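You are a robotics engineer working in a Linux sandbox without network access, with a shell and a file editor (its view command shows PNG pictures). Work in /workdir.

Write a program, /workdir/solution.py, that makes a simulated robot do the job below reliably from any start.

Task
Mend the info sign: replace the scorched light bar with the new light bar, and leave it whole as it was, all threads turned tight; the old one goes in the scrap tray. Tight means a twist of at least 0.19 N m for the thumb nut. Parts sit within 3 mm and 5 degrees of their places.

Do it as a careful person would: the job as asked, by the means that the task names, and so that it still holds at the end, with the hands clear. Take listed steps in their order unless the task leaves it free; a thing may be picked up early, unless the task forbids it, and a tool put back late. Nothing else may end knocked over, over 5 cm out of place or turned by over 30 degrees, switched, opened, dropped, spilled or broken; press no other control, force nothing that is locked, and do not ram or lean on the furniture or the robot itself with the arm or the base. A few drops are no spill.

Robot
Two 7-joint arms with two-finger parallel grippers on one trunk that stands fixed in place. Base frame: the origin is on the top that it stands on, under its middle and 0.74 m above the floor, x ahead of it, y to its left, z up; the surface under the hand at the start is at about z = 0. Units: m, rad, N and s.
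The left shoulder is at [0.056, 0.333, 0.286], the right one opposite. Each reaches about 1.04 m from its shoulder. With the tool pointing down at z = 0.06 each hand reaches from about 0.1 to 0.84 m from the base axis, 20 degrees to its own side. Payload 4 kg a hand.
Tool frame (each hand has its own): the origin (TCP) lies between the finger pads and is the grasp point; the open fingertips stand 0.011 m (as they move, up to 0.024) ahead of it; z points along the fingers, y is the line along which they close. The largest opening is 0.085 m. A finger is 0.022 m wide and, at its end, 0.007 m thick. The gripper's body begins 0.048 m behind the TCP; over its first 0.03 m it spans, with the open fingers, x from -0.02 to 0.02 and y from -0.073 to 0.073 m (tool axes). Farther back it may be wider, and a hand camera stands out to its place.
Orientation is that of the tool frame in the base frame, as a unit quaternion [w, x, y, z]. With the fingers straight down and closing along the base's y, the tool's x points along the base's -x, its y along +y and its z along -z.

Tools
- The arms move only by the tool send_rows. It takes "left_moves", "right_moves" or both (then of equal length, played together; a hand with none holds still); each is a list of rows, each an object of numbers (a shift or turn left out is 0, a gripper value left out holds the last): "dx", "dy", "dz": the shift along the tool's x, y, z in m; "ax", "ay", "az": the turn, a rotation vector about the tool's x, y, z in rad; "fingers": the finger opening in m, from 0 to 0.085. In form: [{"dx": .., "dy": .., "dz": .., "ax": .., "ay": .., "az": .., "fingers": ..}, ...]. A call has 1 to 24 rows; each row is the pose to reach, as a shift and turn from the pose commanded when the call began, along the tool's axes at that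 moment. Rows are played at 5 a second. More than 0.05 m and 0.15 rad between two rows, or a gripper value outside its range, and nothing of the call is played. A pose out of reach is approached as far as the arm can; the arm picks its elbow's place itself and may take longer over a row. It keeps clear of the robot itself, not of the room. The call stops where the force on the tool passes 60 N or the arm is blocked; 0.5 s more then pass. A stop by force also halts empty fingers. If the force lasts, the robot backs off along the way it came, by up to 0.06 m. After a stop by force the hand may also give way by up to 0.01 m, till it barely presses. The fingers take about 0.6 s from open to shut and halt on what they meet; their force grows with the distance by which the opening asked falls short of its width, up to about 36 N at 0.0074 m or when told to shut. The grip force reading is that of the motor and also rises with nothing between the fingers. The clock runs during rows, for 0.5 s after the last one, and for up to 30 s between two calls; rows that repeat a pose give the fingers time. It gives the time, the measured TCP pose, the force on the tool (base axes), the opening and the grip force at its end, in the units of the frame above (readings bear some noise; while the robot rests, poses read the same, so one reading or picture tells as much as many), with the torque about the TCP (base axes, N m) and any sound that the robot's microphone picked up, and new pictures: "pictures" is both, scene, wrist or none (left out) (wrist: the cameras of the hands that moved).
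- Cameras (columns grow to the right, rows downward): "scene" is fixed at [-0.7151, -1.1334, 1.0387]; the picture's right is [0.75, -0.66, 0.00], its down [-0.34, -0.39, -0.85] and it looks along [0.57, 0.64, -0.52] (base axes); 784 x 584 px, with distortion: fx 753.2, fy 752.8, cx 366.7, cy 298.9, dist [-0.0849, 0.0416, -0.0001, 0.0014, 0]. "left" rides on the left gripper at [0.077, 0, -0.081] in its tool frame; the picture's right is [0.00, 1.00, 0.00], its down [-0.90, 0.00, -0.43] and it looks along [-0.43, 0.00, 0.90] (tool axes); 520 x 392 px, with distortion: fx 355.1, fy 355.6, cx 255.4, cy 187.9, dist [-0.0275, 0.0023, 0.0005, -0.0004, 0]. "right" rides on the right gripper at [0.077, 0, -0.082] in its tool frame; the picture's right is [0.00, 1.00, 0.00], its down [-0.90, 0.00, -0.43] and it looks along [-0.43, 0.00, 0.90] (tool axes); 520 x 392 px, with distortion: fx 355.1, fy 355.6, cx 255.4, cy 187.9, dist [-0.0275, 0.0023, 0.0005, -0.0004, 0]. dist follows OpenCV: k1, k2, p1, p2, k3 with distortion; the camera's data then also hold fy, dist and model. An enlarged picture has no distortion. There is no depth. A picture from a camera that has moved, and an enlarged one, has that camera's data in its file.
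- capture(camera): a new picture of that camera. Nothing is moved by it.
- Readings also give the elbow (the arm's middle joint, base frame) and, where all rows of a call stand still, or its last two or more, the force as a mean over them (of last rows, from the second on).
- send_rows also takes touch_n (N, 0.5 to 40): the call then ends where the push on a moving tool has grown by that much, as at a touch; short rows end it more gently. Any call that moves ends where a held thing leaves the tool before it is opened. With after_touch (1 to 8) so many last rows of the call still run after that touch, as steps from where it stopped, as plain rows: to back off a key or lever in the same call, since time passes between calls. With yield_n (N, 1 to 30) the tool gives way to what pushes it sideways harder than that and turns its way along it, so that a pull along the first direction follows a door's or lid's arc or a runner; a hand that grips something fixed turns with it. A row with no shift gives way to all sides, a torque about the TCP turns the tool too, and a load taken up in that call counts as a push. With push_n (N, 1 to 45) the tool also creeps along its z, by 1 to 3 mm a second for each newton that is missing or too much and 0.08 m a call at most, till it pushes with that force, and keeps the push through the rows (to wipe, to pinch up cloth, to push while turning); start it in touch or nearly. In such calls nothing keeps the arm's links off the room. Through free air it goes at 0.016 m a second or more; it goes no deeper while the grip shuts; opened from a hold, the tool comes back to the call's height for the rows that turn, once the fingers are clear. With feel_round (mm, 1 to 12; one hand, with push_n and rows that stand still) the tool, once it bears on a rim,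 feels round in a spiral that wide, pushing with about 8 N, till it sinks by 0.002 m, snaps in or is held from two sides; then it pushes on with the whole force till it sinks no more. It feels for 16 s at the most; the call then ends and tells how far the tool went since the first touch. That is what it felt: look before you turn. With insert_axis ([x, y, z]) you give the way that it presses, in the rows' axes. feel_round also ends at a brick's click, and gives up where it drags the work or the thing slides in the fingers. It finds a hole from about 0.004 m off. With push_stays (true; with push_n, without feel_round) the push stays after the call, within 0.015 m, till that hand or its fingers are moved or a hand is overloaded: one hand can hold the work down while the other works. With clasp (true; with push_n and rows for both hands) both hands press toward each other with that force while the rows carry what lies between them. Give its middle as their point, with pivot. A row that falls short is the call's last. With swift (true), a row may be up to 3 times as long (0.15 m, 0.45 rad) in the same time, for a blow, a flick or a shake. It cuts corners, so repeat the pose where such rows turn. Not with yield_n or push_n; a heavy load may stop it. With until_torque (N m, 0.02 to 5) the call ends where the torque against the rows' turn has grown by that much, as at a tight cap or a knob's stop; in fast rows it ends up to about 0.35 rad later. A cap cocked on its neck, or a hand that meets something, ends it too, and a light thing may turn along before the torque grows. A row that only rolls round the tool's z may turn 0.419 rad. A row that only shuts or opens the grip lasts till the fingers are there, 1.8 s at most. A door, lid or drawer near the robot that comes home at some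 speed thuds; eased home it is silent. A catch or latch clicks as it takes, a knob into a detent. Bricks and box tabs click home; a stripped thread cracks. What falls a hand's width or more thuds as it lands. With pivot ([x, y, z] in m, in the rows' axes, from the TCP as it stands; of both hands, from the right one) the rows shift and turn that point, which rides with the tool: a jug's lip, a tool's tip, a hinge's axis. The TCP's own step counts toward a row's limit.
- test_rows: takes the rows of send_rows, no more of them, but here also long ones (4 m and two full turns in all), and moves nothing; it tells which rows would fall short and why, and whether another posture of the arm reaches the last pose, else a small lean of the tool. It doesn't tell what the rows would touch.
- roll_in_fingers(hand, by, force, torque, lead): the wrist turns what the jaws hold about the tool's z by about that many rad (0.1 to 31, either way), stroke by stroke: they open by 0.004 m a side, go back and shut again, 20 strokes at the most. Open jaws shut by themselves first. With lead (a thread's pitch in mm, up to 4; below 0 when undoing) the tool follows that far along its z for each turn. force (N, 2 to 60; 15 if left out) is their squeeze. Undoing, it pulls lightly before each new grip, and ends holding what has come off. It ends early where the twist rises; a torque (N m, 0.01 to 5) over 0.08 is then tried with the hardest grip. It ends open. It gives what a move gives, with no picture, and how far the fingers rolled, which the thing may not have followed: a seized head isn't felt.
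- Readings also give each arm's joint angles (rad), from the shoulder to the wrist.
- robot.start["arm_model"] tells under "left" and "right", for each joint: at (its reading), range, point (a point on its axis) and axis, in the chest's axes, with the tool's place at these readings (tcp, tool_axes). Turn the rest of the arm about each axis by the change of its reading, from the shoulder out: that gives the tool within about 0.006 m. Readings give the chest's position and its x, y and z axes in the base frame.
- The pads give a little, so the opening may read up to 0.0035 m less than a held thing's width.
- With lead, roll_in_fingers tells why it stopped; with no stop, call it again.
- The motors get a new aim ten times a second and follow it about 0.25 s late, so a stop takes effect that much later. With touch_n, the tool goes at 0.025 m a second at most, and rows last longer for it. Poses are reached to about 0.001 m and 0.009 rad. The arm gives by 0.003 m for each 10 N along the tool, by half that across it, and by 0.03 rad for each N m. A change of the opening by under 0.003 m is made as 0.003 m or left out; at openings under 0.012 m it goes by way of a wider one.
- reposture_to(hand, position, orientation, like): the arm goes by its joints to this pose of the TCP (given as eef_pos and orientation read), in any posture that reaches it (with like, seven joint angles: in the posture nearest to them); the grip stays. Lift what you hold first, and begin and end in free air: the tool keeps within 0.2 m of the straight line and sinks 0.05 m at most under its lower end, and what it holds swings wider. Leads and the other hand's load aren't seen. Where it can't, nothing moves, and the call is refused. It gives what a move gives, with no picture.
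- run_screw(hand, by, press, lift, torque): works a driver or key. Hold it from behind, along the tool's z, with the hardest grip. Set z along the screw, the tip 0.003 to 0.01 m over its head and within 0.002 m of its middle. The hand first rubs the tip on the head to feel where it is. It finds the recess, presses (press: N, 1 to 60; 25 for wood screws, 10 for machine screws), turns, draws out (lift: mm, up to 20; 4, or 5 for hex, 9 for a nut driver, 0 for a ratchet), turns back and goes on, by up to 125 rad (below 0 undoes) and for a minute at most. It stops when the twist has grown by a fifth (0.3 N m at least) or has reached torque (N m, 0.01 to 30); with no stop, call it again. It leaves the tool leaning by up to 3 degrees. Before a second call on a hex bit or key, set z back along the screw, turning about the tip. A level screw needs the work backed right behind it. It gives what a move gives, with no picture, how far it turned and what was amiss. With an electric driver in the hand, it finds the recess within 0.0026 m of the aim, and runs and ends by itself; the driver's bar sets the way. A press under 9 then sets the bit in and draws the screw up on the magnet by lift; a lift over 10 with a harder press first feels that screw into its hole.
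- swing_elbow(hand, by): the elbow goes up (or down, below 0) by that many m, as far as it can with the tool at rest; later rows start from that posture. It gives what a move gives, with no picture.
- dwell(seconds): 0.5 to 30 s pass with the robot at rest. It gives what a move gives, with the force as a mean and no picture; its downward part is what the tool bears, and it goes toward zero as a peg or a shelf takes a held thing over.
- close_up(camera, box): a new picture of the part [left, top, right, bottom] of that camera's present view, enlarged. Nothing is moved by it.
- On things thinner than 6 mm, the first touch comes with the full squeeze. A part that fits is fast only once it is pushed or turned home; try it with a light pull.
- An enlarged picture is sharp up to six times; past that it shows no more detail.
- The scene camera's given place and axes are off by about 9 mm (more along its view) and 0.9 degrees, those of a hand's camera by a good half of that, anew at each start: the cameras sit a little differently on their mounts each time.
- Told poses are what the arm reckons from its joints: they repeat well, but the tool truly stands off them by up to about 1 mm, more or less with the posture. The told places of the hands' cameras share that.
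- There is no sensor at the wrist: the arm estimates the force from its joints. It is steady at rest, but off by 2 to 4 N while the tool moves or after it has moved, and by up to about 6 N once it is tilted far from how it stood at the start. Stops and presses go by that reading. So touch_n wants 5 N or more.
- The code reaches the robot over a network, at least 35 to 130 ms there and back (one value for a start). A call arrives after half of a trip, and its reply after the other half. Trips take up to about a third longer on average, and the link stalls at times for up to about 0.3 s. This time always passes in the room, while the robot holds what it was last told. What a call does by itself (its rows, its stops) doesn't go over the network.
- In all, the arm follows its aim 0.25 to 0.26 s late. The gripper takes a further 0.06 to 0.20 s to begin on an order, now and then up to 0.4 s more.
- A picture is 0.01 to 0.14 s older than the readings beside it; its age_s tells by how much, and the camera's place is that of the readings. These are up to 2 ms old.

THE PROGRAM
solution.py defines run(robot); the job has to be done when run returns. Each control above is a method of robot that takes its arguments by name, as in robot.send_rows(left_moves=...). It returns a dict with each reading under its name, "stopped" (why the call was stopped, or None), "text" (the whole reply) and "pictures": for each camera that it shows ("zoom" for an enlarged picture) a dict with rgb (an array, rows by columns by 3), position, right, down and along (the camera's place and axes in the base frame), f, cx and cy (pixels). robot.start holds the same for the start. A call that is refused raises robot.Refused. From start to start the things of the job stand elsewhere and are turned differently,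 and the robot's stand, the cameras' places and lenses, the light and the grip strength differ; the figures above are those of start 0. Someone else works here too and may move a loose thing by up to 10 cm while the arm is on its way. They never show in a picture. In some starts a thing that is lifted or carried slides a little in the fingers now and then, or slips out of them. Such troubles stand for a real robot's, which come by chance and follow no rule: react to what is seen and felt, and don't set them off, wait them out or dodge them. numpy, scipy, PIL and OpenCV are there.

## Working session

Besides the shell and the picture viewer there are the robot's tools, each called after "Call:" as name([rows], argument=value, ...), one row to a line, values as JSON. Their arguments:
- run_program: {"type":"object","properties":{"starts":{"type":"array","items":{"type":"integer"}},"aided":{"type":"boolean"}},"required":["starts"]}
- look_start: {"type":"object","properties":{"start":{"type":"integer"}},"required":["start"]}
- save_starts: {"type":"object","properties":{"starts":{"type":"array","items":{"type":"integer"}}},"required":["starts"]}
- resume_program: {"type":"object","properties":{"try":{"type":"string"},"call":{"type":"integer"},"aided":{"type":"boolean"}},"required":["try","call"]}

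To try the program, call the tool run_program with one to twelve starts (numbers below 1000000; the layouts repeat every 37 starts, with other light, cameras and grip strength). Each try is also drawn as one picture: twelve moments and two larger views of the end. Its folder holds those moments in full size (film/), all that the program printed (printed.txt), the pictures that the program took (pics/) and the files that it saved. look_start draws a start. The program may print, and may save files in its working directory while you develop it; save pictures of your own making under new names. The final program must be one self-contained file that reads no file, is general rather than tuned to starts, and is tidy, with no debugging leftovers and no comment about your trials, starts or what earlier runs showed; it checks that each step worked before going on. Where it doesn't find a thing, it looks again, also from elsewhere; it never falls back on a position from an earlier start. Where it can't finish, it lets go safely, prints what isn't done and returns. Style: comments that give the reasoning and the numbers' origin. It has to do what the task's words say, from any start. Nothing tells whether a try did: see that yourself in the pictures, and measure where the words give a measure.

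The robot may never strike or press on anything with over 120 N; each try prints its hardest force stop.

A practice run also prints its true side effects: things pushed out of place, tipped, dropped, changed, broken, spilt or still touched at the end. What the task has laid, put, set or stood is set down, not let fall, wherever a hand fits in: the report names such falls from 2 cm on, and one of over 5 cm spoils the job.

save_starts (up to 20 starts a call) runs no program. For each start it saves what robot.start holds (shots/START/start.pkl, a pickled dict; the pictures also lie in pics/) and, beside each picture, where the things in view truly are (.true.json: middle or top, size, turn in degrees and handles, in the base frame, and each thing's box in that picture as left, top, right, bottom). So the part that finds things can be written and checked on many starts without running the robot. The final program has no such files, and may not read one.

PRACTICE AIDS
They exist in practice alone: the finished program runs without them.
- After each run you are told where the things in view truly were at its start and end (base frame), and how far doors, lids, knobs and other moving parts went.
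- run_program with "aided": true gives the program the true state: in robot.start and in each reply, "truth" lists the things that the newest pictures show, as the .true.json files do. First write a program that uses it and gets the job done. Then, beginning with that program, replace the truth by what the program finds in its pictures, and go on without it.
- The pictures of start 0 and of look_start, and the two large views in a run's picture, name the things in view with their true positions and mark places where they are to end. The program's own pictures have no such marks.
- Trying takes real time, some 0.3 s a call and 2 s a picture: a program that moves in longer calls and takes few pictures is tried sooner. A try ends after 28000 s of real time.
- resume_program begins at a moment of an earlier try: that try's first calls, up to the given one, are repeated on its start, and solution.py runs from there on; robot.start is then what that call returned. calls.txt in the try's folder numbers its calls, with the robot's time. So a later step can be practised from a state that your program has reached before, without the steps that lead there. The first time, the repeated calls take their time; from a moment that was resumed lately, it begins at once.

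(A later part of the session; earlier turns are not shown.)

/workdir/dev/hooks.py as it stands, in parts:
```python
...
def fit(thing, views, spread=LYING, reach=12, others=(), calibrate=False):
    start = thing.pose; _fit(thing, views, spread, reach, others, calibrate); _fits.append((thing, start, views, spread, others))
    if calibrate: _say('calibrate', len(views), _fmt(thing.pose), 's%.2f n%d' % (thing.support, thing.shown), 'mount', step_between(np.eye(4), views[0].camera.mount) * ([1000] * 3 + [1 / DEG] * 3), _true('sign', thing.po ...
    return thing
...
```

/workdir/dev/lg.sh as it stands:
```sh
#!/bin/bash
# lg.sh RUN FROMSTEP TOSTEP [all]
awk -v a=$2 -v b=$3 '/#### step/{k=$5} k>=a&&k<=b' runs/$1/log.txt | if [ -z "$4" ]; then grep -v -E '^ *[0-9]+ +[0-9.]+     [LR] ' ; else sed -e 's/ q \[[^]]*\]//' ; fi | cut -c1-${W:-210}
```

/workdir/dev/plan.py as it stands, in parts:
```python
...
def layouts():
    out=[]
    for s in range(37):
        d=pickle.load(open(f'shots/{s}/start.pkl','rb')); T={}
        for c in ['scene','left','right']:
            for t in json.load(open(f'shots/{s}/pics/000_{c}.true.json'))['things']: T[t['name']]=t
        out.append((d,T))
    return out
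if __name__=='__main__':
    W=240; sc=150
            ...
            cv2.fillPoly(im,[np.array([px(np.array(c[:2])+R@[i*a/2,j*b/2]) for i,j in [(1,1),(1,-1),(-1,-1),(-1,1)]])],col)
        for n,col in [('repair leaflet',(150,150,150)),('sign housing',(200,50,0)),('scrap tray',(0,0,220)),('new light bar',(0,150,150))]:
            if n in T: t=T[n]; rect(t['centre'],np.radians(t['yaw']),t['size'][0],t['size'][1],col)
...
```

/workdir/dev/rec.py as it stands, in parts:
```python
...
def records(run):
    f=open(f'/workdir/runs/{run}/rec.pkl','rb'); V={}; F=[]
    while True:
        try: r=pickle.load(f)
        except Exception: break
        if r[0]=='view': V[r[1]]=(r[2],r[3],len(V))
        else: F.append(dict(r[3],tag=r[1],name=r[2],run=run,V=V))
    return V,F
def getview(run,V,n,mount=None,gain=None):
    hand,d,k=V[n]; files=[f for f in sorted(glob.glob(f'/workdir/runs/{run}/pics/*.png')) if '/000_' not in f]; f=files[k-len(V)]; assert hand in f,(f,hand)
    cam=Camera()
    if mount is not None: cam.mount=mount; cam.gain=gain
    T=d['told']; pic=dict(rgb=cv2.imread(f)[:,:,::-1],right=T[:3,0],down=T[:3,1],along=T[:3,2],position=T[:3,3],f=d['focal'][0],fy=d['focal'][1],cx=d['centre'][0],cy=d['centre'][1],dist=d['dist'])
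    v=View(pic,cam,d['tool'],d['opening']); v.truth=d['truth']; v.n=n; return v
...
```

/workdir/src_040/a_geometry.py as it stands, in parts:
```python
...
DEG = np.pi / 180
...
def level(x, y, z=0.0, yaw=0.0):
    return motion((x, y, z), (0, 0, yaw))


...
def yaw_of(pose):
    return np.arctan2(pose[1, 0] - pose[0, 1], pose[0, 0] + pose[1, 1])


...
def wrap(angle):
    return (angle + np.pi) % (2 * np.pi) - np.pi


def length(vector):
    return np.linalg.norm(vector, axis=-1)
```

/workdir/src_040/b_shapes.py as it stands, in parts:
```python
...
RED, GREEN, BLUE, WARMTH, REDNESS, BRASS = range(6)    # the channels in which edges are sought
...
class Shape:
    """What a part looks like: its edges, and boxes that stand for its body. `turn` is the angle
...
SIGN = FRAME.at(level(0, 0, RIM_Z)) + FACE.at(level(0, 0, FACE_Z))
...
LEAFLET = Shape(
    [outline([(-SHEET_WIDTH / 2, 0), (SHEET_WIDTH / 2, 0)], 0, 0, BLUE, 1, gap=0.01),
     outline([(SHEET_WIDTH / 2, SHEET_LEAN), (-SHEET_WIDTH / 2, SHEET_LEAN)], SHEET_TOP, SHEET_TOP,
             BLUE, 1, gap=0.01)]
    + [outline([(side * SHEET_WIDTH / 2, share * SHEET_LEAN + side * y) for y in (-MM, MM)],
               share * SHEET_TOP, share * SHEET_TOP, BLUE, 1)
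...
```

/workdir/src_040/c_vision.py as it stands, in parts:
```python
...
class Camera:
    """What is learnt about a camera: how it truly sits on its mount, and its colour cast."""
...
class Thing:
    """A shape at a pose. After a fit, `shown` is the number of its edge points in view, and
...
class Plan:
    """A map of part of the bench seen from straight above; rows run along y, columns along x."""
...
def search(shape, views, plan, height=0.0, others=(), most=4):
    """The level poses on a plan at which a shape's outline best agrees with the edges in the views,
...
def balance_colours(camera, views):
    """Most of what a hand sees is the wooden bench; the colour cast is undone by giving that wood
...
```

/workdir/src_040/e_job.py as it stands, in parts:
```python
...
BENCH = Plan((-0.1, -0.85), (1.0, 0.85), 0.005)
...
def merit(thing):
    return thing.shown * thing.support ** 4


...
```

View /workdir/dev/m.jpg

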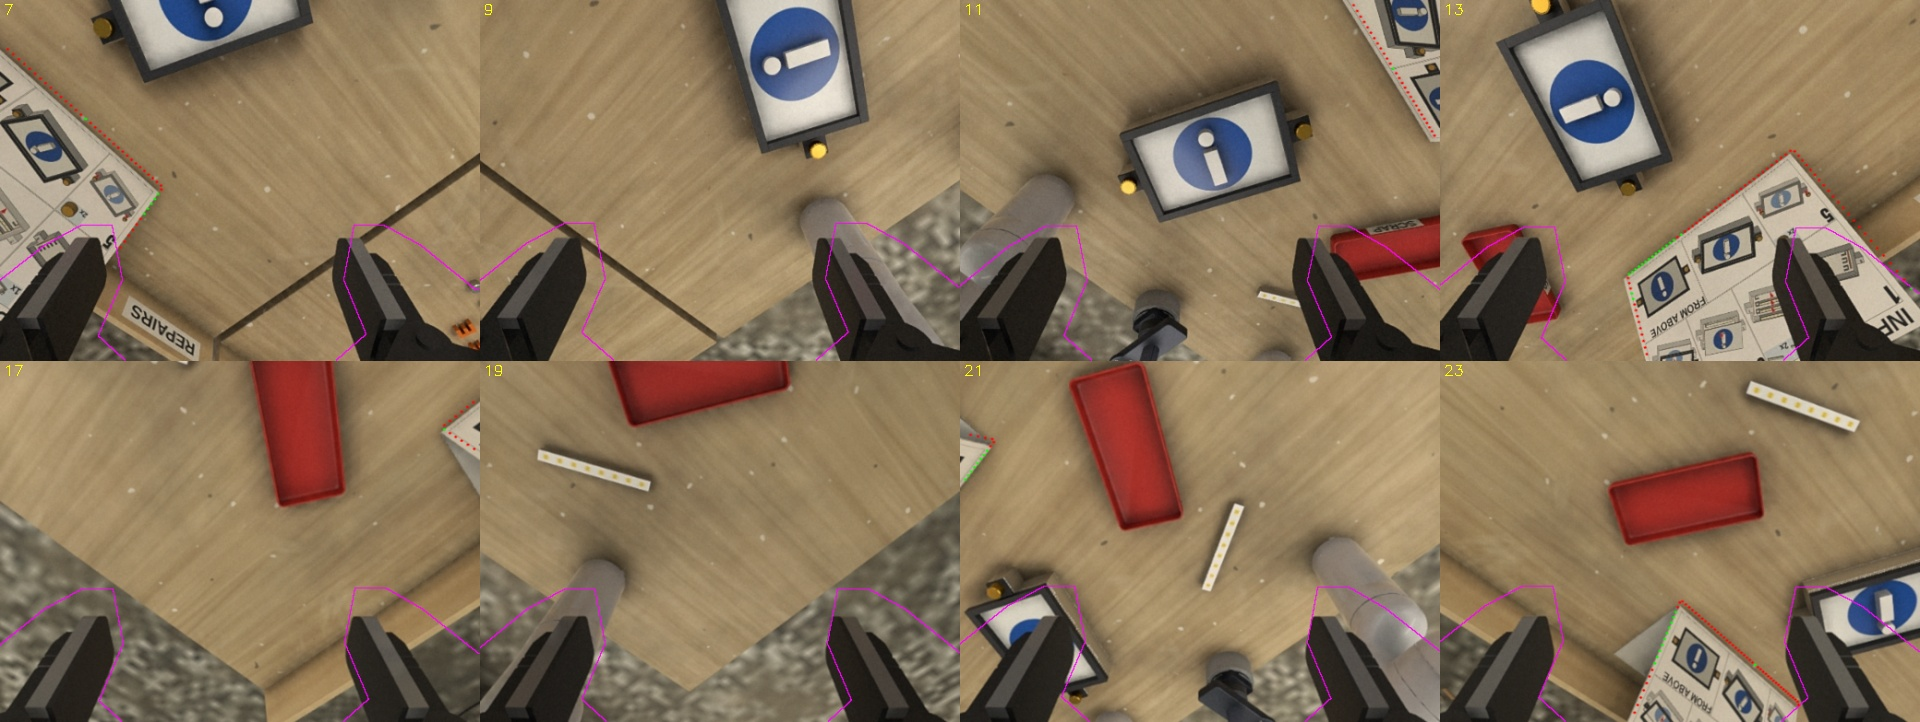

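```bash
cd /workdir; ls -d runs/*/ | tr '\n' ' '; cat > dev/t31.py <<'E'
from rec import *
from plan import layouts
import os
LAY=layouts()
def survey(run,k=0):
    V,F=records(run); ns=list(V)[k:k+8]
    cams={h:Camera() for h in ('left','right')}; vs=[]
    for n in ns:
        v=getview(run,V,n); v.camera=cams[V[n][0]]; vs.append(v)
    for h in cams: balance_colours(cams[h],[v for v in vs if v.camera is cams[h]])
    return vs
def pooled(shape,views,plan):
    out=[]
    for pose in search(shape,views,plan):
        fits=[fit(Thing(shape,pose),[v],reach=8) for v in views]
        b=max(fits,key=merit); n=sum(f.shown for f in fits); s=sum(f.shown*f.support for f in fits)/max(n,1)
        b.support,b.shown=s,n; out.append(b)
    return out
W=Shape([LEAFLET.edges.copy()],[],slack=2); W.edges[:,6]=WARMTH; W.edges[:,7]=-1
if __name__=='__main__':
  for run in sorted(os.listdir('runs')):
    if not os.path.exists(f'runs/{run}/state_1.pkl') or not os.path.exists(f'runs/{run}/rec.pkl'): continue
    try: vs=survey(run)
    except Exception as e: print(run,'skip',repr(e)[:50]); continue
    st=int(run.split('start')[1])%37; T=LAY[st][1]['repair leaflet']; P=level(*T['centre'][:2],0,T['yaw']*DEG)@level(0,-0.0965)
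    for nm,sh in (('blue',LEAFLET),('warm',W)):
        c=pooled(sh,vs,Plan(BENCH.low,BENCH.high,0.01))
        print(run,nm,*['[e%.0f a%.0f s%.2f n%d]'%(1000*length((t.pose-P)[:2,3]),wrap(yaw_of(t.pose)-yaw_of(P))/DEG,t.support,t.shown) for t in c],flush=True)
E
python dev/t31.py
```

```text
runs/002_start1/ runs/004_start3/ runs/005_start3/ runs/006_start3/ runs/007_start3/ runs/008_start3/ runs/009_start3/ runs/010_start3/ runs/011_start3/ runs/012_start3/ runs/013_start3/ runs/014_start3/ runs/015_start3/ runs/016_start3/ runs/017_start3/ runs/018_start3/ runs/019_start3/ runs/020_start3/ runs/021_start3/ runs/022_start3/ runs/023_start0/ runs/023_start10/ runs/023_start11/ runs/023_start15/ runs/023_start20/ runs/023_start5/ runs/024_start0/ runs/024_start3/ runs/025_start0/ runs/025_start3/ runs/026_start0/ runs/026_start11/ runs/026_start17/ runs/026_start20/ runs/026_start25/ runs/026_start3/ runs/027_start0/ runs/027_start11/ runs/027_start17/ runs/027_start20/ runs/027_start25/ runs/027_start3/ runs/028_start0/ runs/029_start0/ runs/030_start0/ runs/031_start0/ runs/032_start0/ runs/033_start0/ runs/034_start0/ runs/035_start0/ runs/036_start0/ runs/037_start0/ runs/038_start0/ runs/039_start0/ runs/040_start1/ runs/040_start11/ runs/040_start13/ runs/040_start17/ runs/040_start2/ runs/040_start21/ runs/040_start25/ runs/040_start4/ runs/040_start5/ runs/040_start6/ runs/040_start8/ runs/040_start9/ 024_start0 blue [e5 a-0 s0.94 n289] [e803 a-77 s0.35 n274] [e181 a-180 s0.46 n266] [e892 a-77 s0.44 n177]
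024_start0 warm [e4 a-0 s0.88 n292] [e291 a78 s0.35 n210] [e564 a71 s0.26 n386] [e200 a-102 s0.18 n255]
024_start3 blue [e7 a1 s1.00 n246] [e163 a-14 s0.30 n336] [e706 a-95 s0.52 n128] [e428 a-101 s0.44 n250]
024_start3 warm [e4 a1 s0.85 n250] [e216 a166 s0.36 n410] [e385 a-12 s0.16 n431] [e751 a-96 s0.78 n81]
025_start0 blue [e5 a-0 s0.93 n292] [e802 a-77 s0.36 n274] [e180 a180 s0.44 n271] [e889 a-77 s0.44 n176]
025_start0 warm [e4 a-0 s0.88 n293] [e288 a78 s0.36 n211] [e564 a72 s0.26 n387] [e200 a-102 s0.19 n259]
025_start3 blue [e6 a1 s1.00 n246] [e163 a-13 s0.31 n338] [e706 a-95 s0.53 n125] [e598 a73 s0.33 n296]
025_start3 warm [e4 a1 s0.84 n251] [e212 a167 s0.30 n421] [e385 a-11 s0.18 n430] [e752 a-96 s0.79 n80]
026_start0 blue [e5 a-0 s0.93 n290] [e804 a-77 s0.35 n274] [e181 a180 s0.44 n267] [e891 a-77 s0.43 n178]
026_start0 warm [e4 a-0 s0.88 n292] [e284 a78 s0.36 n230] [e572 a72 s0.24 n367] [e199 a-102 s0.20 n258]
026_start11 blue [e4 a-0 s0.78 n272] [e192 a180 s0.57 n221] [e681 a-113 s0.26 n209] [e596 a-178 s0.48 n201]
026_start11 warm [e11 a-0 s0.63 n281] [e318 a72 s0.31 n445] [e372 a-107 s0.30 n375] [e510 a2 s0.61 n136]
026_start17 blue [e6 a-0 s0.91 n313] [e197 a173 s0.42 n264] [e640 a-87 s0.57 n332] [e403 a-173 s0.34 n322]
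026_start17 warm [e11 a-1 s0.77 n316] [e366 a30 s0.13 n358] [e280 a86 s0.34 n229] [e214 a85 s0.14 n377]
026_start20 blue [e3 a0 s0.89 n310] [e387 a5 s0.15 n357] [e329 a123 s0.24 n361] [e235 a123 s0.38 n392]
026_start20 warm [e2 a0 s0.77 n313] [e184 a151 s0.13 n428] [e745 a-91 s0.80 n79] [e283 a167 s0.11 n380]
026_start25 blue [e4 a1 s0.85 n235] [e284 a58 s0.43 n169] [e223 a166 s0.25 n311] [e202 a-180 s0.33 n206]
026_start25 warm [e6 a1 s0.82 n239] [e466 a25 s0.29 n361] [e421 a-151 s0.22 n388] [e147 a168 s0.28 n377]
026_start3 blue [e7 a1 s1.00 n246] [e160 a-13 s0.31 n339] [e703 a-95 s0.51 n132] [e434 a-101 s0.43 n251]
026_start3 warm [e4 a1 s0.85 n251] [e213 a167 s0.33 n419] [e384 a-11 s0.19 n442] [e751 a-96 s0.73 n83]
027_start0 blue [e5 a-0 s0.92 n289] [e803 a-77 s0.35 n276] [e180 a-180 s0.46 n267] [e890 a-77 s0.44 n177]
027_start0 warm [e4 a-0 s0.88 n292] [e284 a78 s0.36 n226] [e572 a72 s0.25 n366] [e310 a46 s0.17 n425]
027_start11 blue [e4 a-0 s0.77 n273] [e683 a-112 s0.29 n208] [e192 a179 s0.55 n221] [e596 a-178 s0.49 n200]
027_start11 warm [e10 a-0 s0.52 n272] [e328 a73 s0.26 n438] [e372 a-107 s0.29 n387] [e510 a2 s0.61 n135]
027_start17 blue [e6 a0 s0.91 n315] [e197 a173 s0.43 n252] [e640 a-87 s0.59 n334] [e403 a-173 s0.33 n324]
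027_start17 warm [e11 a-1 s0.77 n315] [e365 a30 s0.15 n355] [e271 a86 s0.40 n243] [e209 a74 s0.18 n350]
027_start20 blue [e3 a0 s0.89 n304] [e396 a4 s0.17 n347] [e226 a131 s0.37 n388] [e327 a123 s0.16 n355]
027_start20 warm [e2 a0 s0.76 n310] [e184 a151 s0.15 n470] [e745 a-91 s0.80 n79] [e426 a57 s0.16 n376]
027_start25 blue [e4 a0 s0.86 n236] [e295 a58 s0.44 n166] [e222 a166 s0.27 n311] [e192 a-180 s0.34 n202]
027_start25 warm [e6 a0 s0.83 n236] [e466 a25 s0.29 n361] [e143 a166 s0.24 n384] [e421 a-151 s0.22 n391]
027_start3 blue [e7 a1 s1.00 n244] [e161 a-13 s0.31 n340] [e675 a-95 s0.52 n145] [e430 a-101 s0.41 n247]
027_start3 warm [e4 a1 s0.85 n249] [e214 a167 s0.34 n415] [e386 a-11 s0.15 n437] [e751 a-96 s0.75 n83]
040_start1 blue [e10 a0 s0.97 n332] [e633 a-104 s0.42 n256] [e179 a171 s0.56 n249] [e729 a-104 s0.43 n194]
040_start1 warm [e10 a0 s0.83 n335] [e309 a-10 s0.45 n422] [e147 a156 s0.37 n273] [e214 a-94 s0.32 n319]
040_start11 blue [e4 a-0 s0.78 n269] [e192 a180 s0.53 n222] [e681 a-112 s0.28 n215] [e603 a-178 s0.51 n199]
040_start11 warm [e10 a-0 s0.56 n274] [e328 a73 s0.30 n421] [e373 a-107 s0.29 n390] [e356 a2 s0.56 n109]
040_start13 blue [e14 a-1 s0.91 n311] [e200 a161 s0.53 n221] [e474 a-56 s0.48 n348] [e426 a79 s0.13 n361]
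040_start13 warm [e16 a-1 s0.78 n313] [e166 a161 s0.29 n246] [e490 a60 s0.26 n357] [e266 a137 s0.33 n392]
040_start17 blue [e6 a-0 s0.92 n316] [e196 a173 s0.46 n252] [e403 a-173 s0.31 n313] [e640 a-87 s0.57 n337]
040_start17 warm [e10 a-1 s0.77 n318] [e366 a30 s0.15 n345] [e272 a86 s0.40 n236] [e213 a68 s0.18 n374]
040_start2 blue [e5 a-0 s0.91 n337] [e208 a168 s0.47 n310] [e677 a-96 s0.38 n243] [e774 a-96 s0.47 n150]
040_start2 warm [e6 a-0 s0.76 n339] [e293 a85 s0.41 n198] [e185 a168 s0.24 n318] [e299 a1 s0.14 n425]
040_start21 blue [e4 a-0 s0.93 n301] [e171 a-179 s0.46 n250] [e212 a-146 s0.36 n420] [e348 a41 s0.40 n396]
040_start21 warm [e3 a-0 s0.84 n298] [e341 a34 s0.34 n402] [e356 a159 s0.22 n360] [e182 a-145 s0.31 n441]
040_start25 blue [e4 a1 s0.86 n235] [e238 a166 s0.30 n305] [e284 a58 s0.43 n164] [e207 a180 s0.36 n201]
040_start25 warm [e6 a1 s0.83 n239] [e466 a25 s0.27 n361] [e148 a169 s0.26 n389] [e421 a-150 s0.22 n386]
040_start4 blue [e5 a-1 s0.90 n261] [e164 a175 s0.40 n243] [e826 a74 s0.54 n130] [e328 a78 s0.63 n113]
040_start4 warm [e4 a-1 s0.79 n263] [e280 a142 s0.31 n372] [e467 a52 s0.34 n273] [e233 a78 s0.24 n209]
040_start5 blue [e2 a-1 s0.91 n313] [e104 a-147 s0.46 n232] [e250 a163 s0.34 n413] [e455 a-15 s0.27 n335]
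040_start5 warm [e6 a-1 s0.83 n316] [e471 a82 s0.22 n334] [e616 a-80 s0.52 n161] [e166 a-167 s0.29 n223]
040_start6 blue [e3 a0 s0.73 n352] [e352 a64 s0.43 n213] [e194 a178 s0.31 n366] [e829 a89 s0.55 n129]
040_start6 warm [e3 a0 s0.67 n356] [e351 a32 s0.14 n300] [e368 a64 s0.38 n207] [e272 a152 s0.19 n345]
040_start8 blue [e15 a1 s0.82 n303] [e206 a179 s0.34 n329] [e384 a166 s0.36 n182] [e430 a-15 s0.30 n413]
040_start8 warm [e14 a1 s0.72 n304] [e436 a7 s0.17 n337] [e340 a59 s0.50 n155] [e202 a180 s0.25 n263]
040_start9 blue [e50 a180 s0.42 n322] [e438 a-29 s0.34 n404] [e287 a84 s0.20 n342] [e301 a178 s0.45 n137]
040_start9 warm [e7 a-0 s0.78 n237] [e207 a-166 s0.14 n444] [e450 a66 s0.25 n356] [e815 a-88 s0.74 n82]
```

```bash
cd /workdir; cat > dev/t32.py <<'E'
from t31 import *
A=Shape([LEAFLET.edges.copy()],[],slack=2); foot=A.edges[:,5]<0.14; A.edges[foot,6]=WARMTH; A.edges[foot,7]=-1
B=Shape([LEAFLET.edges,W.edges],[],slack=2)
for run in sorted(os.listdir('runs')):
    if run<'027' or not os.path.exists(f'runs/{run}/state_1.pkl') or not os.path.exists(f'runs/{run}/rec.pkl'): continue
    vs=survey(run)
    st=int(run.split('start')[1])%37; T=LAY[st][1]['repair leaflet']; P=level(*T['centre'][:2],0,T['yaw']*DEG)@level(0,-0.0965)
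    for nm,sh in (('low',A),('both',B)):
        c=pooled(sh,vs,Plan(BENCH.low,BENCH.high,0.01))
        print(run,nm,*['[e%.0f a%.0f s%.2f n%d m%.0f]'%(1000*length((t.pose-P)[:2,3]),wrap(yaw_of(t.pose)-yaw_of(P))/DEG,t.support,t.shown,merit(t)) for t in c],flush=True)
    T=LAY[st][1]['sign housing']; P=level(*T['centre'][:2],0,T['yaw']*DEG)
    c=pooled(SIGN,vs,BENCH); print(run,'sign',*['[e%.0f a%.0f s%.2f n%d m%.0f]'%(1000*length((t.pose-P)[:2,3]),wrap(yaw_of(t.pose)-yaw_of(P))/DEG,t.support,t.shown,merit(t)) for t in c],flush=True)
E
python dev/t32.py
```

```text
027_start0 low [e5 a-0 s0.87 n292 m167] [e303 a78 s0.44 n190 m7] [e560 a-22 s0.22 n355 m1] [e359 a111 s0.16 n330 m0]
027_start0 both [e4 a-0 s0.90 n582 m382] [e291 a78 s0.45 n432 m18] [e179 a-180 s0.30 n534 m5] [e428 a31 s0.23 n870 m2]
027_start0 sign [e8 a-1 s0.94 n2158 m1693] [e316 a31 s0.20 n1468 m2] [e543 a32 s0.17 n836 m1] [e476 a-149 s0.28 n877 m5]
027_start11 low [e10 a-0 s0.57 n267 m27] [e326 a73 s0.39 n445 m11] [e673 a-178 s0.55 n268 m24] [e364 a-107 s0.35 n390 m6]
027_start11 both [e8 a-0 s0.69 n548 m123] [e326 a73 s0.27 n872 m4] [e192 a180 s0.51 n430 m29] [e365 a-107 s0.25 n776 m3]
027_start11 sign [e8 a-0 s0.97 n2266 m2002] [e663 a107 s0.32 n656 m7] [e652 a109 s0.17 n1170 m1] [e803 a109 s0.26 n624 m3]
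027_start17 low [e11 a-1 s0.79 n313 m119] [e185 a-124 s0.29 n400 m3] [e202 a172 s0.25 n259 m1] [e299 a-16 s0.17 n323 m0]
027_start17 both [e10 a-1 s0.84 n632 m308] [e194 a172 s0.35 n496 m7] [e248 a-175 s0.30 n788 m6] [e252 a0 s0.33 n610 m7]
027_start17 sign [e6 a-0 s0.95 n2158 m1751] [e793 a-143 s0.34 n751 m10] [e666 a-143 s0.24 n1193 m4] [e526 a-143 s0.21 n1533 m3]
027_start20 low [e2 a0 s0.76 n310 m104] [e196 a143 s0.24 n394 m1] [e350 a-56 s0.34 n396 m6] [e486 a-172 s0.29 n295 m2]
027_start20 both [e2 a0 s0.79 n618 m244] [e188 a150 s0.15 n844 m0] [e188 a-170 s0.28 n468 m3] [e399 a8 s0.15 n718 m0]
027_start20 sign [e1 a-0 s0.94 n2218 m1762] [e573 a147 s0.18 n657 m1] [e413 a148 s0.14 n1174 m0] [e636 a146 s0.22 n540 m1]
027_start25 low [e6 a0 s0.84 n236 m117] [e421 a-152 s0.29 n356 m3] [e285 a58 s0.39 n172 m4] [e147 a168 s0.28 n391 m2]
027_start25 both [e7 a1 s0.85 n472 m243] [e282 a58 s0.40 n358 m9] [e149 a166 s0.22 n762 m2] [e420 a-152 s0.28 n732 m4]
027_start25 sign [e8 a0 s0.95 n2288 m1858] [e353 a153 s0.22 n1804 m4] [e561 a148 s0.25 n752 m3] [e529 a-116 s0.23 n1131 m3]
027_start3 low [e4 a1 s0.85 n248 m132] [e211 a-164 s0.19 n425 m1] [e416 a78 s0.28 n279 m2] [e751 a-96 s0.75 n83 m26]
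027_start3 both [e7 a-0 s0.93 n488 m369] [e226 a167 s0.26 n790 m4] [e434 a-101 s0.29 n508 m3] [e377 a-11 s0.27 n866 m4]
027_start3 sign [e4 a1 s0.96 n2228 m1854] [e596 a99 s0.17 n849 m1] [e528 a97 s0.16 n837 m1] [e334 a13 s0.25 n1711 m6]
040_start1 low [e9 a0 s0.86 n332 m183] [e319 a101 s0.30 n333 m3] [e173 a170 s0.35 n258 m4] [e216 a-94 s0.35 n316 m5]
040_start1 both [e9 a0 s0.89 n664 m422] [e170 a171 s0.42 n502 m15] [e632 a-104 s0.23 n512 m1] [e173 a158 s0.22 n824 m2]
040_start1 sign [e2 a1 s0.98 n2223 m2026] [e388 a85 s0.25 n1466 m6] [e492 a-95 s0.24 n1110 m4] [e620 a-95 s0.32 n680 m7]
040_start11 low [e10 a-0 s0.68 n275 m59] [e325 a73 s0.39 n443 m10] [e673 a-178 s0.56 n270 m26] [e364 a-107 s0.34 n395 m6]
040_start11 both [e9 a-0 s0.69 n540 m119] [e193 a180 s0.52 n434 m31] [e318 a72 s0.28 n876 m6] [e366 a-107 s0.25 n778 m3]
040_start11 sign [e8 a-0 s0.97 n2271 m1993] [e663 a107 s0.28 n682 m4] [e789 a109 s0.30 n638 m5] [e633 a112 s0.17 n1198 m1]
040_start13 low [e10 a-1 s0.83 n312 m150] [e263 a137 s0.37 n369 m7] [e495 a-59 s0.47 n351 m17] [e177 a160 s0.28 n240 m1]
040_start13 both [e10 a-0 s0.88 n626 m368] [e200 a161 s0.39 n444 m11] [e464 a-51 s0.27 n696 m4] [e262 a137 s0.29 n760 m5]
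040_start13 sign [e3 a-1 s0.96 n2311 m1968] [e580 a126 s0.18 n811 m1] [e472 a124 s0.20 n783 m1] [e658 a-55 s0.22 n565 m1]
040_start17 low [e10 a-1 s0.78 n315 m117] [e185 a-124 s0.28 n409 m3] [e204 a172 s0.25 n259 m1] [e281 a-25 s0.15 n317 m0]
040_start17 both [e9 a-1 s0.84 n630 m308] [e196 a173 s0.33 n496 m6] [e257 a-173 s0.28 n796 m5] [e252 a-0 s0.33 n612 m7]
040_start17 sign [e6 a-0 s0.95 n2150 m1739] [e666 a37 s0.23 n1150 m3] [e794 a-143 s0.33 n758 m9] [e526 a-143 s0.21 n1537 m3]
040_start2 low [e6 a0 s0.80 n338 m136] [e209 a168 s0.30 n319 m3] [e317 a91 s0.28 n273 m2] [e715 a-95 s0.85 n52 m27]
040_start2 both [e5 a-0 s0.84 n678 m332] [e184 a169 s0.38 n674 m13] [e460 a-81 s0.26 n362 m2] [e258 a85 s0.28 n528 m3]
040_start2 sign [e2 a-0 s0.98 n2227 m2071] [e572 a83 s0.23 n858 m2] [e582 a83 s0.20 n1266 m2] [e729 a83 s0.32 n713 m7]
040_start21 low [e3 a-0 s0.83 n299 m144] [e186 a-145 s0.29 n429 m3] [e350 a164 s0.22 n359 m1] [e266 a105 s0.41 n203 m6]
040_start21 both [e4 a-0 s0.90 n602 m390] [e344 a34 s0.21 n806 m2] [e182 a-180 s0.30 n496 m4] [e200 a-146 s0.24 n858 m3]
040_start21 sign [e4 a-1 s0.95 n2203 m1791] [e133 a-109 s0.15 n2206 m1] [e357 a-127 s0.19 n1383 m2] [e112 a89 s0.18 n2052 m2]
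040_start25 low [e6 a1 s0.83 n239 m113] [e419 a-156 s0.30 n378 m3] [e275 a58 s0.40 n181 m5] [e248 a166 s0.30 n296 m2]
040_start25 both [e7 a1 s0.83 n478 m230] [e282 a58 s0.41 n356 m10] [e149 a166 s0.23 n760 m2] [e420 a-152 s0.28 n744 m5]
040_start25 sign [e8 a0 s0.95 n2290 m1857] [e356 a154 s0.23 n1811 m5] [e553 a153 s0.25 n760 m3] [e514 a58 s0.24 n1176 m4]
040_start4 low [e5 a-1 s0.86 n273 m152] [e457 a-112 s0.33 n293 m3] [e299 a78 s0.39 n145 m3] [e247 a-168 s0.19 n425 m1]
040_start4 both [e5 a-1 s0.86 n524 m288] [e233 a78 s0.28 n424 m3] [e164 a175 s0.25 n488 m2] [e296 a126 s0.30 n704 m5]
040_start4 sign [e1 a-1 s0.92 n2404 m1745] [e617 a-69 s0.25 n1194 m5] [e737 a-69 s0.34 n926 m13] [e461 a111 s0.20 n1665 m3]
040_start5 low [e6 a-1 s0.86 n313 m171] [e258 a155 s0.28 n408 m2] [e180 a-167 s0.30 n247 m2] [e451 a-34 s0.24 n375 m1]
040_start5 both [e1 a-1 s0.88 n624 m377] [e114 a-149 s0.37 n474 m9] [e232 a166 s0.19 n788 m1] [e413 a-11 s0.16 n774 m0]
040_start5 sign [e2 a-1 s0.94 n2101 m1631] [e600 a35 s0.12 n629 m0] [e498 a-149 s0.15 n643 m0] [e174 a-2 s0.20 n2215 m4]
040_start6 low [e3 a0 s0.71 n357 m90] [e341 a64 s0.40 n225 m6] [e386 a-118 s0.34 n276 m4] [e202 a-114 s0.24 n373 m1]
040_start6 both [e3 a0 s0.76 n712 m237] [e345 a64 s0.36 n434 m7] [e181 a172 s0.25 n730 m3] [e443 a-103 s0.45 n204 m8]
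040_start6 sign [e6 a0 s0.95 n2163 m1766] [e662 a27 s0.25 n1230 m5] [e451 a-153 s0.19 n1669 m2] [e581 a27 s0.23 n1507 m4]
040_start8 low [e14 a1 s0.71 n305 m80] [e428 a-15 s0.30 n374 m3] [e316 a59 s0.44 n163 m6] [e211 a180 s0.25 n346 m1]
040_start8 both [e15 a1 s0.77 n616 m221] [e340 a59 s0.38 n320 m7] [e202 a180 s0.27 n534 m3] [e419 a-12 s0.18 n750 m1]
040_start8 sign [e13 a1 s0.93 n2332 m1755] [e682 a86 s0.28 n901 m5] [e510 a87 s0.20 n1622 m3] [e632 a87 s0.19 n1395 m2]
040_start9 low [e7 a-0 s0.78 n237 m88] [e423 a-32 s0.24 n404 m1] [e218 a-167 s0.18 n433 m1] [e815 a-88 s0.74 n82 m25]
040_start9 both [e8 a-0 s0.84 n464 m234] [e434 a-19 s0.20 n888 m1] [e204 a-167 s0.16 n870 m1] [e154 a-180 s0.30 n370 m3]
040_start9 sign [e8 a-1 s0.95 n2210 m1795] [e474 a-155 s0.17 n810 m1] [e538 a26 s0.17 n859 m1] [e376 a-68 s0.32 n1678 m18]
```

```bash
cd /workdir; W=230 dev/lg.sh 040_start25 8 8 | head -60; cat dev/t26.py; python dev/t26.py | head -40
```

```text
 218  483.9 #### step 8 cpu 13
 218  483.9 == fit_in new bar
 218  483.9 == choose new bar 
 218  483.9    choose = 1.3045 left (55.0 -0.0 29.8 | 0.00 -11.91 180.00) (311.6 -103.0 4.9 | 0.05 0.11 -56.73)
 223  494.9 measure sign (311.0 -103.1 0.1 | -0.09 -0.08 -56.93) d [-0.22 -0.53  0.12 -0.09 -0.08 -0.2 ] s0.86 n497 fits 1 TRUE [ 312. -103.] z0 y-57.0 t0
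 225  496.0 measure sign (311.1 -103.1 0.4 | -0.02 -0.08 -56.97) d [ 0.02  0.1   0.39 -0.02 -0.08 -0.04] s0.81 n862 fits 1 TRUE [ 312. -103.] z0 y-57.0 t0
 225  496.0 == close_in left new bar 
 227  496.9 REFUSED reposture_to it found no way there; nothing moved {'hand': 'left', 'position': [0.17822821421909993, -0.3495313131841336, 0.12897532141630652], 'orientation': [0.061084086069708686, 0.8091722486526863, 0.577908
 227  496.9 TROUBLE the left arm couldn't go its way
 227  496.9 == fit_in new bar
 227  496.9 == choose new bar 
 227  496.9    choose = 2.3048 left (55.0 -0.0 29.8 | 0.00 -11.91 180.00) (311.1 -103.1 5.4 | -0.02 -0.08 -56.97)
 227  496.9 == choose new bar  
 227  496.9    choose = 2.5124 left (28.2 0.0 30.3 | 0.00 19.60 0.00) (100.0 -190.0 0.0 | 0.00 -0.00 30.00)
 227  496.9 == close_in left new bar 
 228  496.9 REFUSED reposture_to it found no way there; nothing moved {'hand': 'left', 'position': [0.1695369450135961, -0.3748611945535592, 0.12961343437014367], 'orientation': [-0.143015929206426, -0.5722393885466891, 0.80114751
 228  496.9 TROUBLE the left arm couldn't go its way
 228  496.9 == fit_in new bar
 228  496.9 == choose new bar 
 228  496.9    choose = 2.3048 left (55.0 -0.0 29.8 | 0.00 -11.91 180.00) (311.1 -103.1 5.4 | -0.02 -0.08 -56.97)
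 228  496.9 == choose new bar  
 228  496.9    choose = 2.5883 left (55.0 -0.0 29.8 | 0.00 -11.91 180.00) (180.0 -190.0 0.0 | 0.00 -0.00 -60.00)
 228  496.9 == close_in left new bar 
 229  496.9 REFUSED reposture_to it found no way there; nothing moved {'hand': 'left', 'position': [0.17822821421909993, -0.3495313131841336, 0.12897532141630652], 'orientation': [0.061084086069708686, 0.8091722486526863, 0.577908
 229  496.9 TROUBLE the left arm couldn't go its way
 229  496.9 == fit_in new bar
 229  496.9 == choose new bar 
 229  496.9    choose = 3.3048 left (55.0 -0.0 29.8 | 0.00 -11.91 180.00) (311.1 -103.1 5.4 | -0.02 -0.08 -56.97)
 229  496.9 == choose new bar  
 229  496.9    choose = 3.5124 left (28.2 0.0 30.3 | 0.00 19.60 0.00) (100.0 -190.0 0.0 | 0.00 -0.00 30.00)
 229  496.9 == close_in left new bar 
 230  496.9 REFUSED reposture_to it found no way there; nothing moved {'hand': 'left', 'position': [0.1695369450135961, -0.3748611945535592, 0.12961343437014367], 'orientation': [-0.143015929206426, -0.5722393885466891, 0.80114751
 230  496.9 TROUBLE the left arm couldn't go its way
 230  496.9 == withdraw
 232  507.9 END cpu 18
from lib import *
import re,pickle,ast
np.set_printoptions(precision=2,suppress=True,linewidth=220)
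class R: pass
r=R(); r.start=pickle.load(open('shots/0/start.pkl','rb')); j=Job(r)
rows=[]
for f in sorted(glob.glob('runs/0[2-9]*/log.txt')):
    Q={}
    for l in open(f):
        m=re.match(r' *(\d+) +[\d.]+     ([LR]) (\w+).* q \[([^]]*)\]',l); ok=True
        if m: h=m[2]; q=np.array(m[4].split(),float); prev=Q.get(h); Q[h]=q; kind=m[3]
        elif 'REFUSED reposture' in l:
            k=ast.literal_eval(l[l.index('{'):]); h=k['hand'][0].upper(); q=np.array(k['like']); ok=False; kind='REF'; prev=Q.get(h)
        else: continue
        o=Q.get('R' if h=='L' else 'L')
        if o is None or q[0]<1.1: continue
        a=j.arms[h=='R']; e,w,t=(x[0] for x in a.chain(q)); oe,ow,ot=(x[0] for x in a.other.chain(o))
        hand=np.linspace(w,t[:3,3],12); fore=np.linspace(e,w,12); up=np.linspace(a.shoulder,e,12); cam=apply(t,[(0.08,0,-0.095)])
        d=lambda P,A,B: gap_to_line(P,A,B).min()*1000
        rows.append((ok,f[5:16],l.split()[0],h,kind,q,[d(hand,a.other.shoulder,oe),d(fore,a.other.shoulder,oe),d(hand,a.other.shoulder*(1,1,0),a.other.shoulder),d(cam,a.other.shoulder*(1,1,0),a.other.shoulder),d(np.r_[fore,up],*Room.POSTS[3][:2]),d(hand,*Room.POSTS[3][:2])],o[:2],prev))
print('hand-upper fore-upper hand-col cam-col arm-mast hand-mast')
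for x in rows:
    if not x[0]: print(x[1:5],x[5],np.round(x[6]),x[7],x[8])
print()
for k in (0,4):
  for x in sorted([x for x in rows if x[0] and x[4]=='repo'],key=lambda x:x[6][k])[:12]: print(x[1:5],x[5],np.round(x[6]),x[7],x[8])
  print()
hand-upper fore-upper hand-col cam-col arm-mast hand-mast
('026_start11', '70', 'L', 'REF') [1.98 0.64 0.   1.3  0.   1.2  0.56] [270. 272. 270. 306.  15. 186.] [-1.06  0.02] [ 1.38  0.15 -0.02  1.52  0.01  1.47 -1.09]
('026_start20', '123', 'R', 'REF') [2.08 0.54 0.   1.48 0.   1.12 0.11] [332. 337. 332. 333.  28. 150.] [-1.03  0.03] [ 1.42  0.23 -0.03  1.43  0.01  1.49 -0.85]
('027_start25', '236', 'L', 'REF') [ 1.41  1.17  0.    0.44 -0.09  1.36  0.51] [118. 112. 120. 163. 178. 432.] [-1.01  0.02] [ 1.03  0.62 -0.02  1.76  0.04  0.59 -0.08]
('027_start25', '242', 'L', 'REF') [ 1.41  1.17  0.    0.44 -0.09  1.36  0.51] [118. 112. 120. 163. 178. 432.] [-1.01  0.02] [ 1.03  0.62 -0.02  1.76  0.04  0.59 -0.09]
('027_start25', '248', 'L', 'REF') [ 1.41  1.17  0.    0.44 -0.09  1.36  0.51] [118. 112. 120. 163. 178. 432.] [-1.01  0.02] [ 1.03  0.62 -0.03  1.75  0.05  0.59 -0.09]
('035_start0/', '124', 'R', 'REF') [ 1.39  1.24  0.    2.    1.22  1.69 -1.58] [354. 287. 306. 444. 131. 131.] [-1.05  0.02] [ 1.16  0.46  0.03  1.79  0.34  1.31 -2.58]
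('040_start13', '275', 'L', 'REF') [ 1.43  0.72  0.    1.4  -0.    1.02 -0.09] [140. 146. 140. 102. 201. 255.] [-1.04  0.03] [ 0.68  0.33  0.02  2.32 -0.02  0.49 -1.59]
('040_start25', '227', 'L', 'REF') [ 1.35  0.93  0.    0.98 -0.13  1.05 -2.53] [130. 149. 120. 167. 211. 387.] [-1.04  0.03] [ 1.02  0.93 -0.03  1.1   0.01  1.32 -0.05]
('040_start25', '228', 'L', 'REF') [ 1.34  0.91  0.    1.07 -0.24  0.88  0.69] [128. 158. 118. 128. 216. 379.] [-1.04  0.03] [ 1.02  0.93 -0.03  1.1   0.01  1.32 -0.05]
('040_start25', '229', 'L', 'REF') [ 1.35  0.93  0.    0.98 -0.13  1.05 -2.53] [130. 149. 120. 167. 211. 387.] [-1.04  0.03] [ 1.02  0.93 -0.03  1.1   0.01  1.32 -0.05]
('040_start25', '230', 'L', 'REF') [ 1.34  0.91  0.    1.07 -0.24  0.88  0.69] [128. 158. 118. 128. 216. 379.] [-1.04  0.03] [ 1.02  0.93 -0.03  1.1   0.01  1.32 -0.05]
('040_start4/', '236', 'L', 'REF') [ 1.37  0.97  0.    0.89 -0.09  1.09 -2.7 ] [126. 136. 124. 150. 203. 395.] [-0.9   0.02] [ 0.77  0.48 -0.04  2.06 -0.36  0.54 -1.7 ]

('040_start5/', '415', 'R', 'repo') [ 1.37  0.96 -0.03  0.92  0.03  1.26 -0.17] [125. 127. 125. 157. 203. 355.] [-0.92  0.02] [ 0.71  0.66 -0.03  1.55  0.02  0.93  0.03]
('040_start5/', '115', 'R', 'repo') [ 1.37  0.92  0.    0.82  0.    1.4  -2.56] [132. 136. 132. 188. 206. 363.] [-1.    0.02] [ 0.19  0.47  0.06  1.09  0.01  1.57 -1.73]
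('038_start0/', '236', 'L', 'repo') [ 1.6   0.76 -0.01  1.51  0.43  0.98  1.12] [134. 135. 136. 130. 140. 222.] [-1.04  0.03] [0.76 0.51 0.07 1.47 0.27 1.23 1.43]
('040_start2/', '66', 'L', 'repo') [ 1.59  0.58 -0.02  1.41  0.02  1.15  2.13] [143. 153. 143. 204. 148. 199.] [-0.88  0.03] [ 1.62  0.52  0.04  1.45 -0.02  1.18  2.16]
('036_start0/', '252', 'L', 'repo') [1.62 0.73 0.01 1.58 0.45 0.88 1.3 ] [146. 152. 146. 151. 133. 204.] [-1.03  0.02] [0.76 0.49 0.06 1.51 0.31 1.16 1.53]
('037_start0/', '200', 'L', 'repo') [ 1.55  0.73 -0.04  1.58  0.5   0.88  1.29] [149. 151. 150. 148. 152. 214.] [-0.97  0.02] [0.73 0.5  0.05 1.52 0.31 1.15 1.55]
('040_start17', '237', 'L', 'repo') [ 1.35  1.11 -0.02  0.59  0.13  1.3  -0.65] [149. 146. 169. 252. 198. 434.] [-0.97  0.02] [ 1.1   0.55  0.    1.91  0.16  0.53 -0.59]
('037_start0/', '253', 'L', 'repo') [ 1.56  0.73 -0.04  1.59  0.5   0.87  1.31] [150. 154. 150. 152. 148. 209.] [-0.98  0.03] [0.72 0.5  0.05 1.52 0.31 1.15 1.56]
('027_start0/', '429', 'R', 'repo') [ 1.32  0.89 -0.04  1.08  0.03  1.18  0.62] [154. 158. 154. 110. 221. 336.] [-0.99  0.03] [ 1.33  0.54 -0.    1.48 -0.    1.12 -1.6 ]
('040_start2/', '250', 'L', 'repo') [ 1.33  0.72 -0.01  1.42 -0.24  1.01 -1.44] [156. 188. 133. 212. 232. 250.] [-0.95  0.02] [ 0.7   0.46 -0.01  2.11 -0.33  0.44 -2.12]
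('040_start13', '268', 'L', 'repo') [ 1.35  0.77  0.02  1.06 -0.02  1.32 -1.03] [157. 164. 156. 218. 224. 326.] [-1.04  0.03] [0.21 0.39 0.1  1.22 0.   1.53 0.48]
('025_start0/', '105', 'R', 'repo') [ 1.35  0.82  0.03  1.02 -0.02  1.3  -2.54] [157. 161. 157. 221. 219. 341.] [-1.02  0.03] [-0.96  0.02  0.17  1.38 -0.01  1.74 -0.2 ]

('027_start20', '65', 'L', 'repo') [ 1.76  0.54 -0.01  1.48  0.    1.12 -0.82] [196. 201. 196. 117.  89. 160.] [-0.95  0.02] [ 1.57  0.49 -0.07  1.57  0.04  1.08  0.89]
('038_start0/', '126', 'L', 'repo') [ 1.69  0.48 -0.01  1.59  0.01  1.07  0.84] [202. 208. 201. 193. 111. 139.] [-0.96  0.02] [ 0.84  0.33  0.09  1.52 -0.    1.29  1.24]
('039_start0/', '148', 'L', 'repo') [ 1.66  0.71 -0.04  1.62  0.45  0.96  0.99] [168. 175. 168. 170. 113. 178.] [-0.98  0.03] [0.81 0.48 0.07 1.54 0.28 1.22 1.35]
('036_start0/', '149', 'L', 'repo') [ 1.64  0.69 -0.04  1.67  0.43  0.96  0.93] [182. 182. 183. 180. 117. 169.] [-0.98  0.02] [0.83 0.46 0.09 1.57 0.28 1.22 1.3 ]
('038_start0/', '289', 'L', 'repo') [1.63 0.69 0.01 1.67 0.47 0.82 1.27] [168. 177. 168. 172. 128. 181.] [-1.04  0.03] [0.74 0.47 0.03 1.57 0.33 1.13 1.51]
('036_start0/', '200', 'L', 'repo') [ 1.62  0.7  -0.    1.65  0.48  0.84  1.26] [163. 171. 163. 167. 131. 187.] [-1.04  0.03] [0.77 0.47 0.06 1.56 0.32 1.14 1.51]
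('036_start0/', '252', 'L', 'repo') [1.62 0.73 0.01 1.58 0.45 0.88 1.3 ] [146. 152. 146. 151. 133. 204.] [-1.03  0.02] [0.76 0.49 0.06 1.51 0.31 1.16 1.53]
('038_start0/', '133', 'L', 'repo') [ 1.6   0.49  0.02  1.82 -0.01  0.83  0.04] [229. 235. 229. 149. 136. 118.] [-0.96  0.02] [ 1.34  0.78 -0.02  1.47 -0.22  1.17 -0.59]
('027_start0/', '148', 'R', 'repo') [ 1.59  0.64 -0.04  1.6   0.03  0.9   0.91] [164. 170. 164. 148. 138. 173.] [-1.06  0.03] [ 0.91  0.54 -0.03  1.48  0.02  1.12  0.92]
('027_start0/', '418', 'R', 'repo') [ 1.61  0.62  0.01  1.57 -0.    0.94 -1.61] [159. 167. 157. 171. 139. 182.] [-0.99  0.03] [ 0.73  0.43  0.04  1.5  -0.    1.22 -0.6 ]
('038_start0/', '236', 'L', 'repo') [ 1.6   0.76 -0.01  1.51  0.43  0.98  1.12] [134. 135. 136. 130. 140. 222.] [-1.04  0.03] [0.76 0.51 0.07 1.47 0.27 1.23 1.43]
('037_start0/', '148', 'L', 'repo') [1.57 0.59 0.02 1.88 0.56 0.66 1.37] [226. 233. 225. 230. 141. 156.] [-1.03  0.02] [0.33 0.3  0.11 1.63 0.3  1.2  1.68]
```

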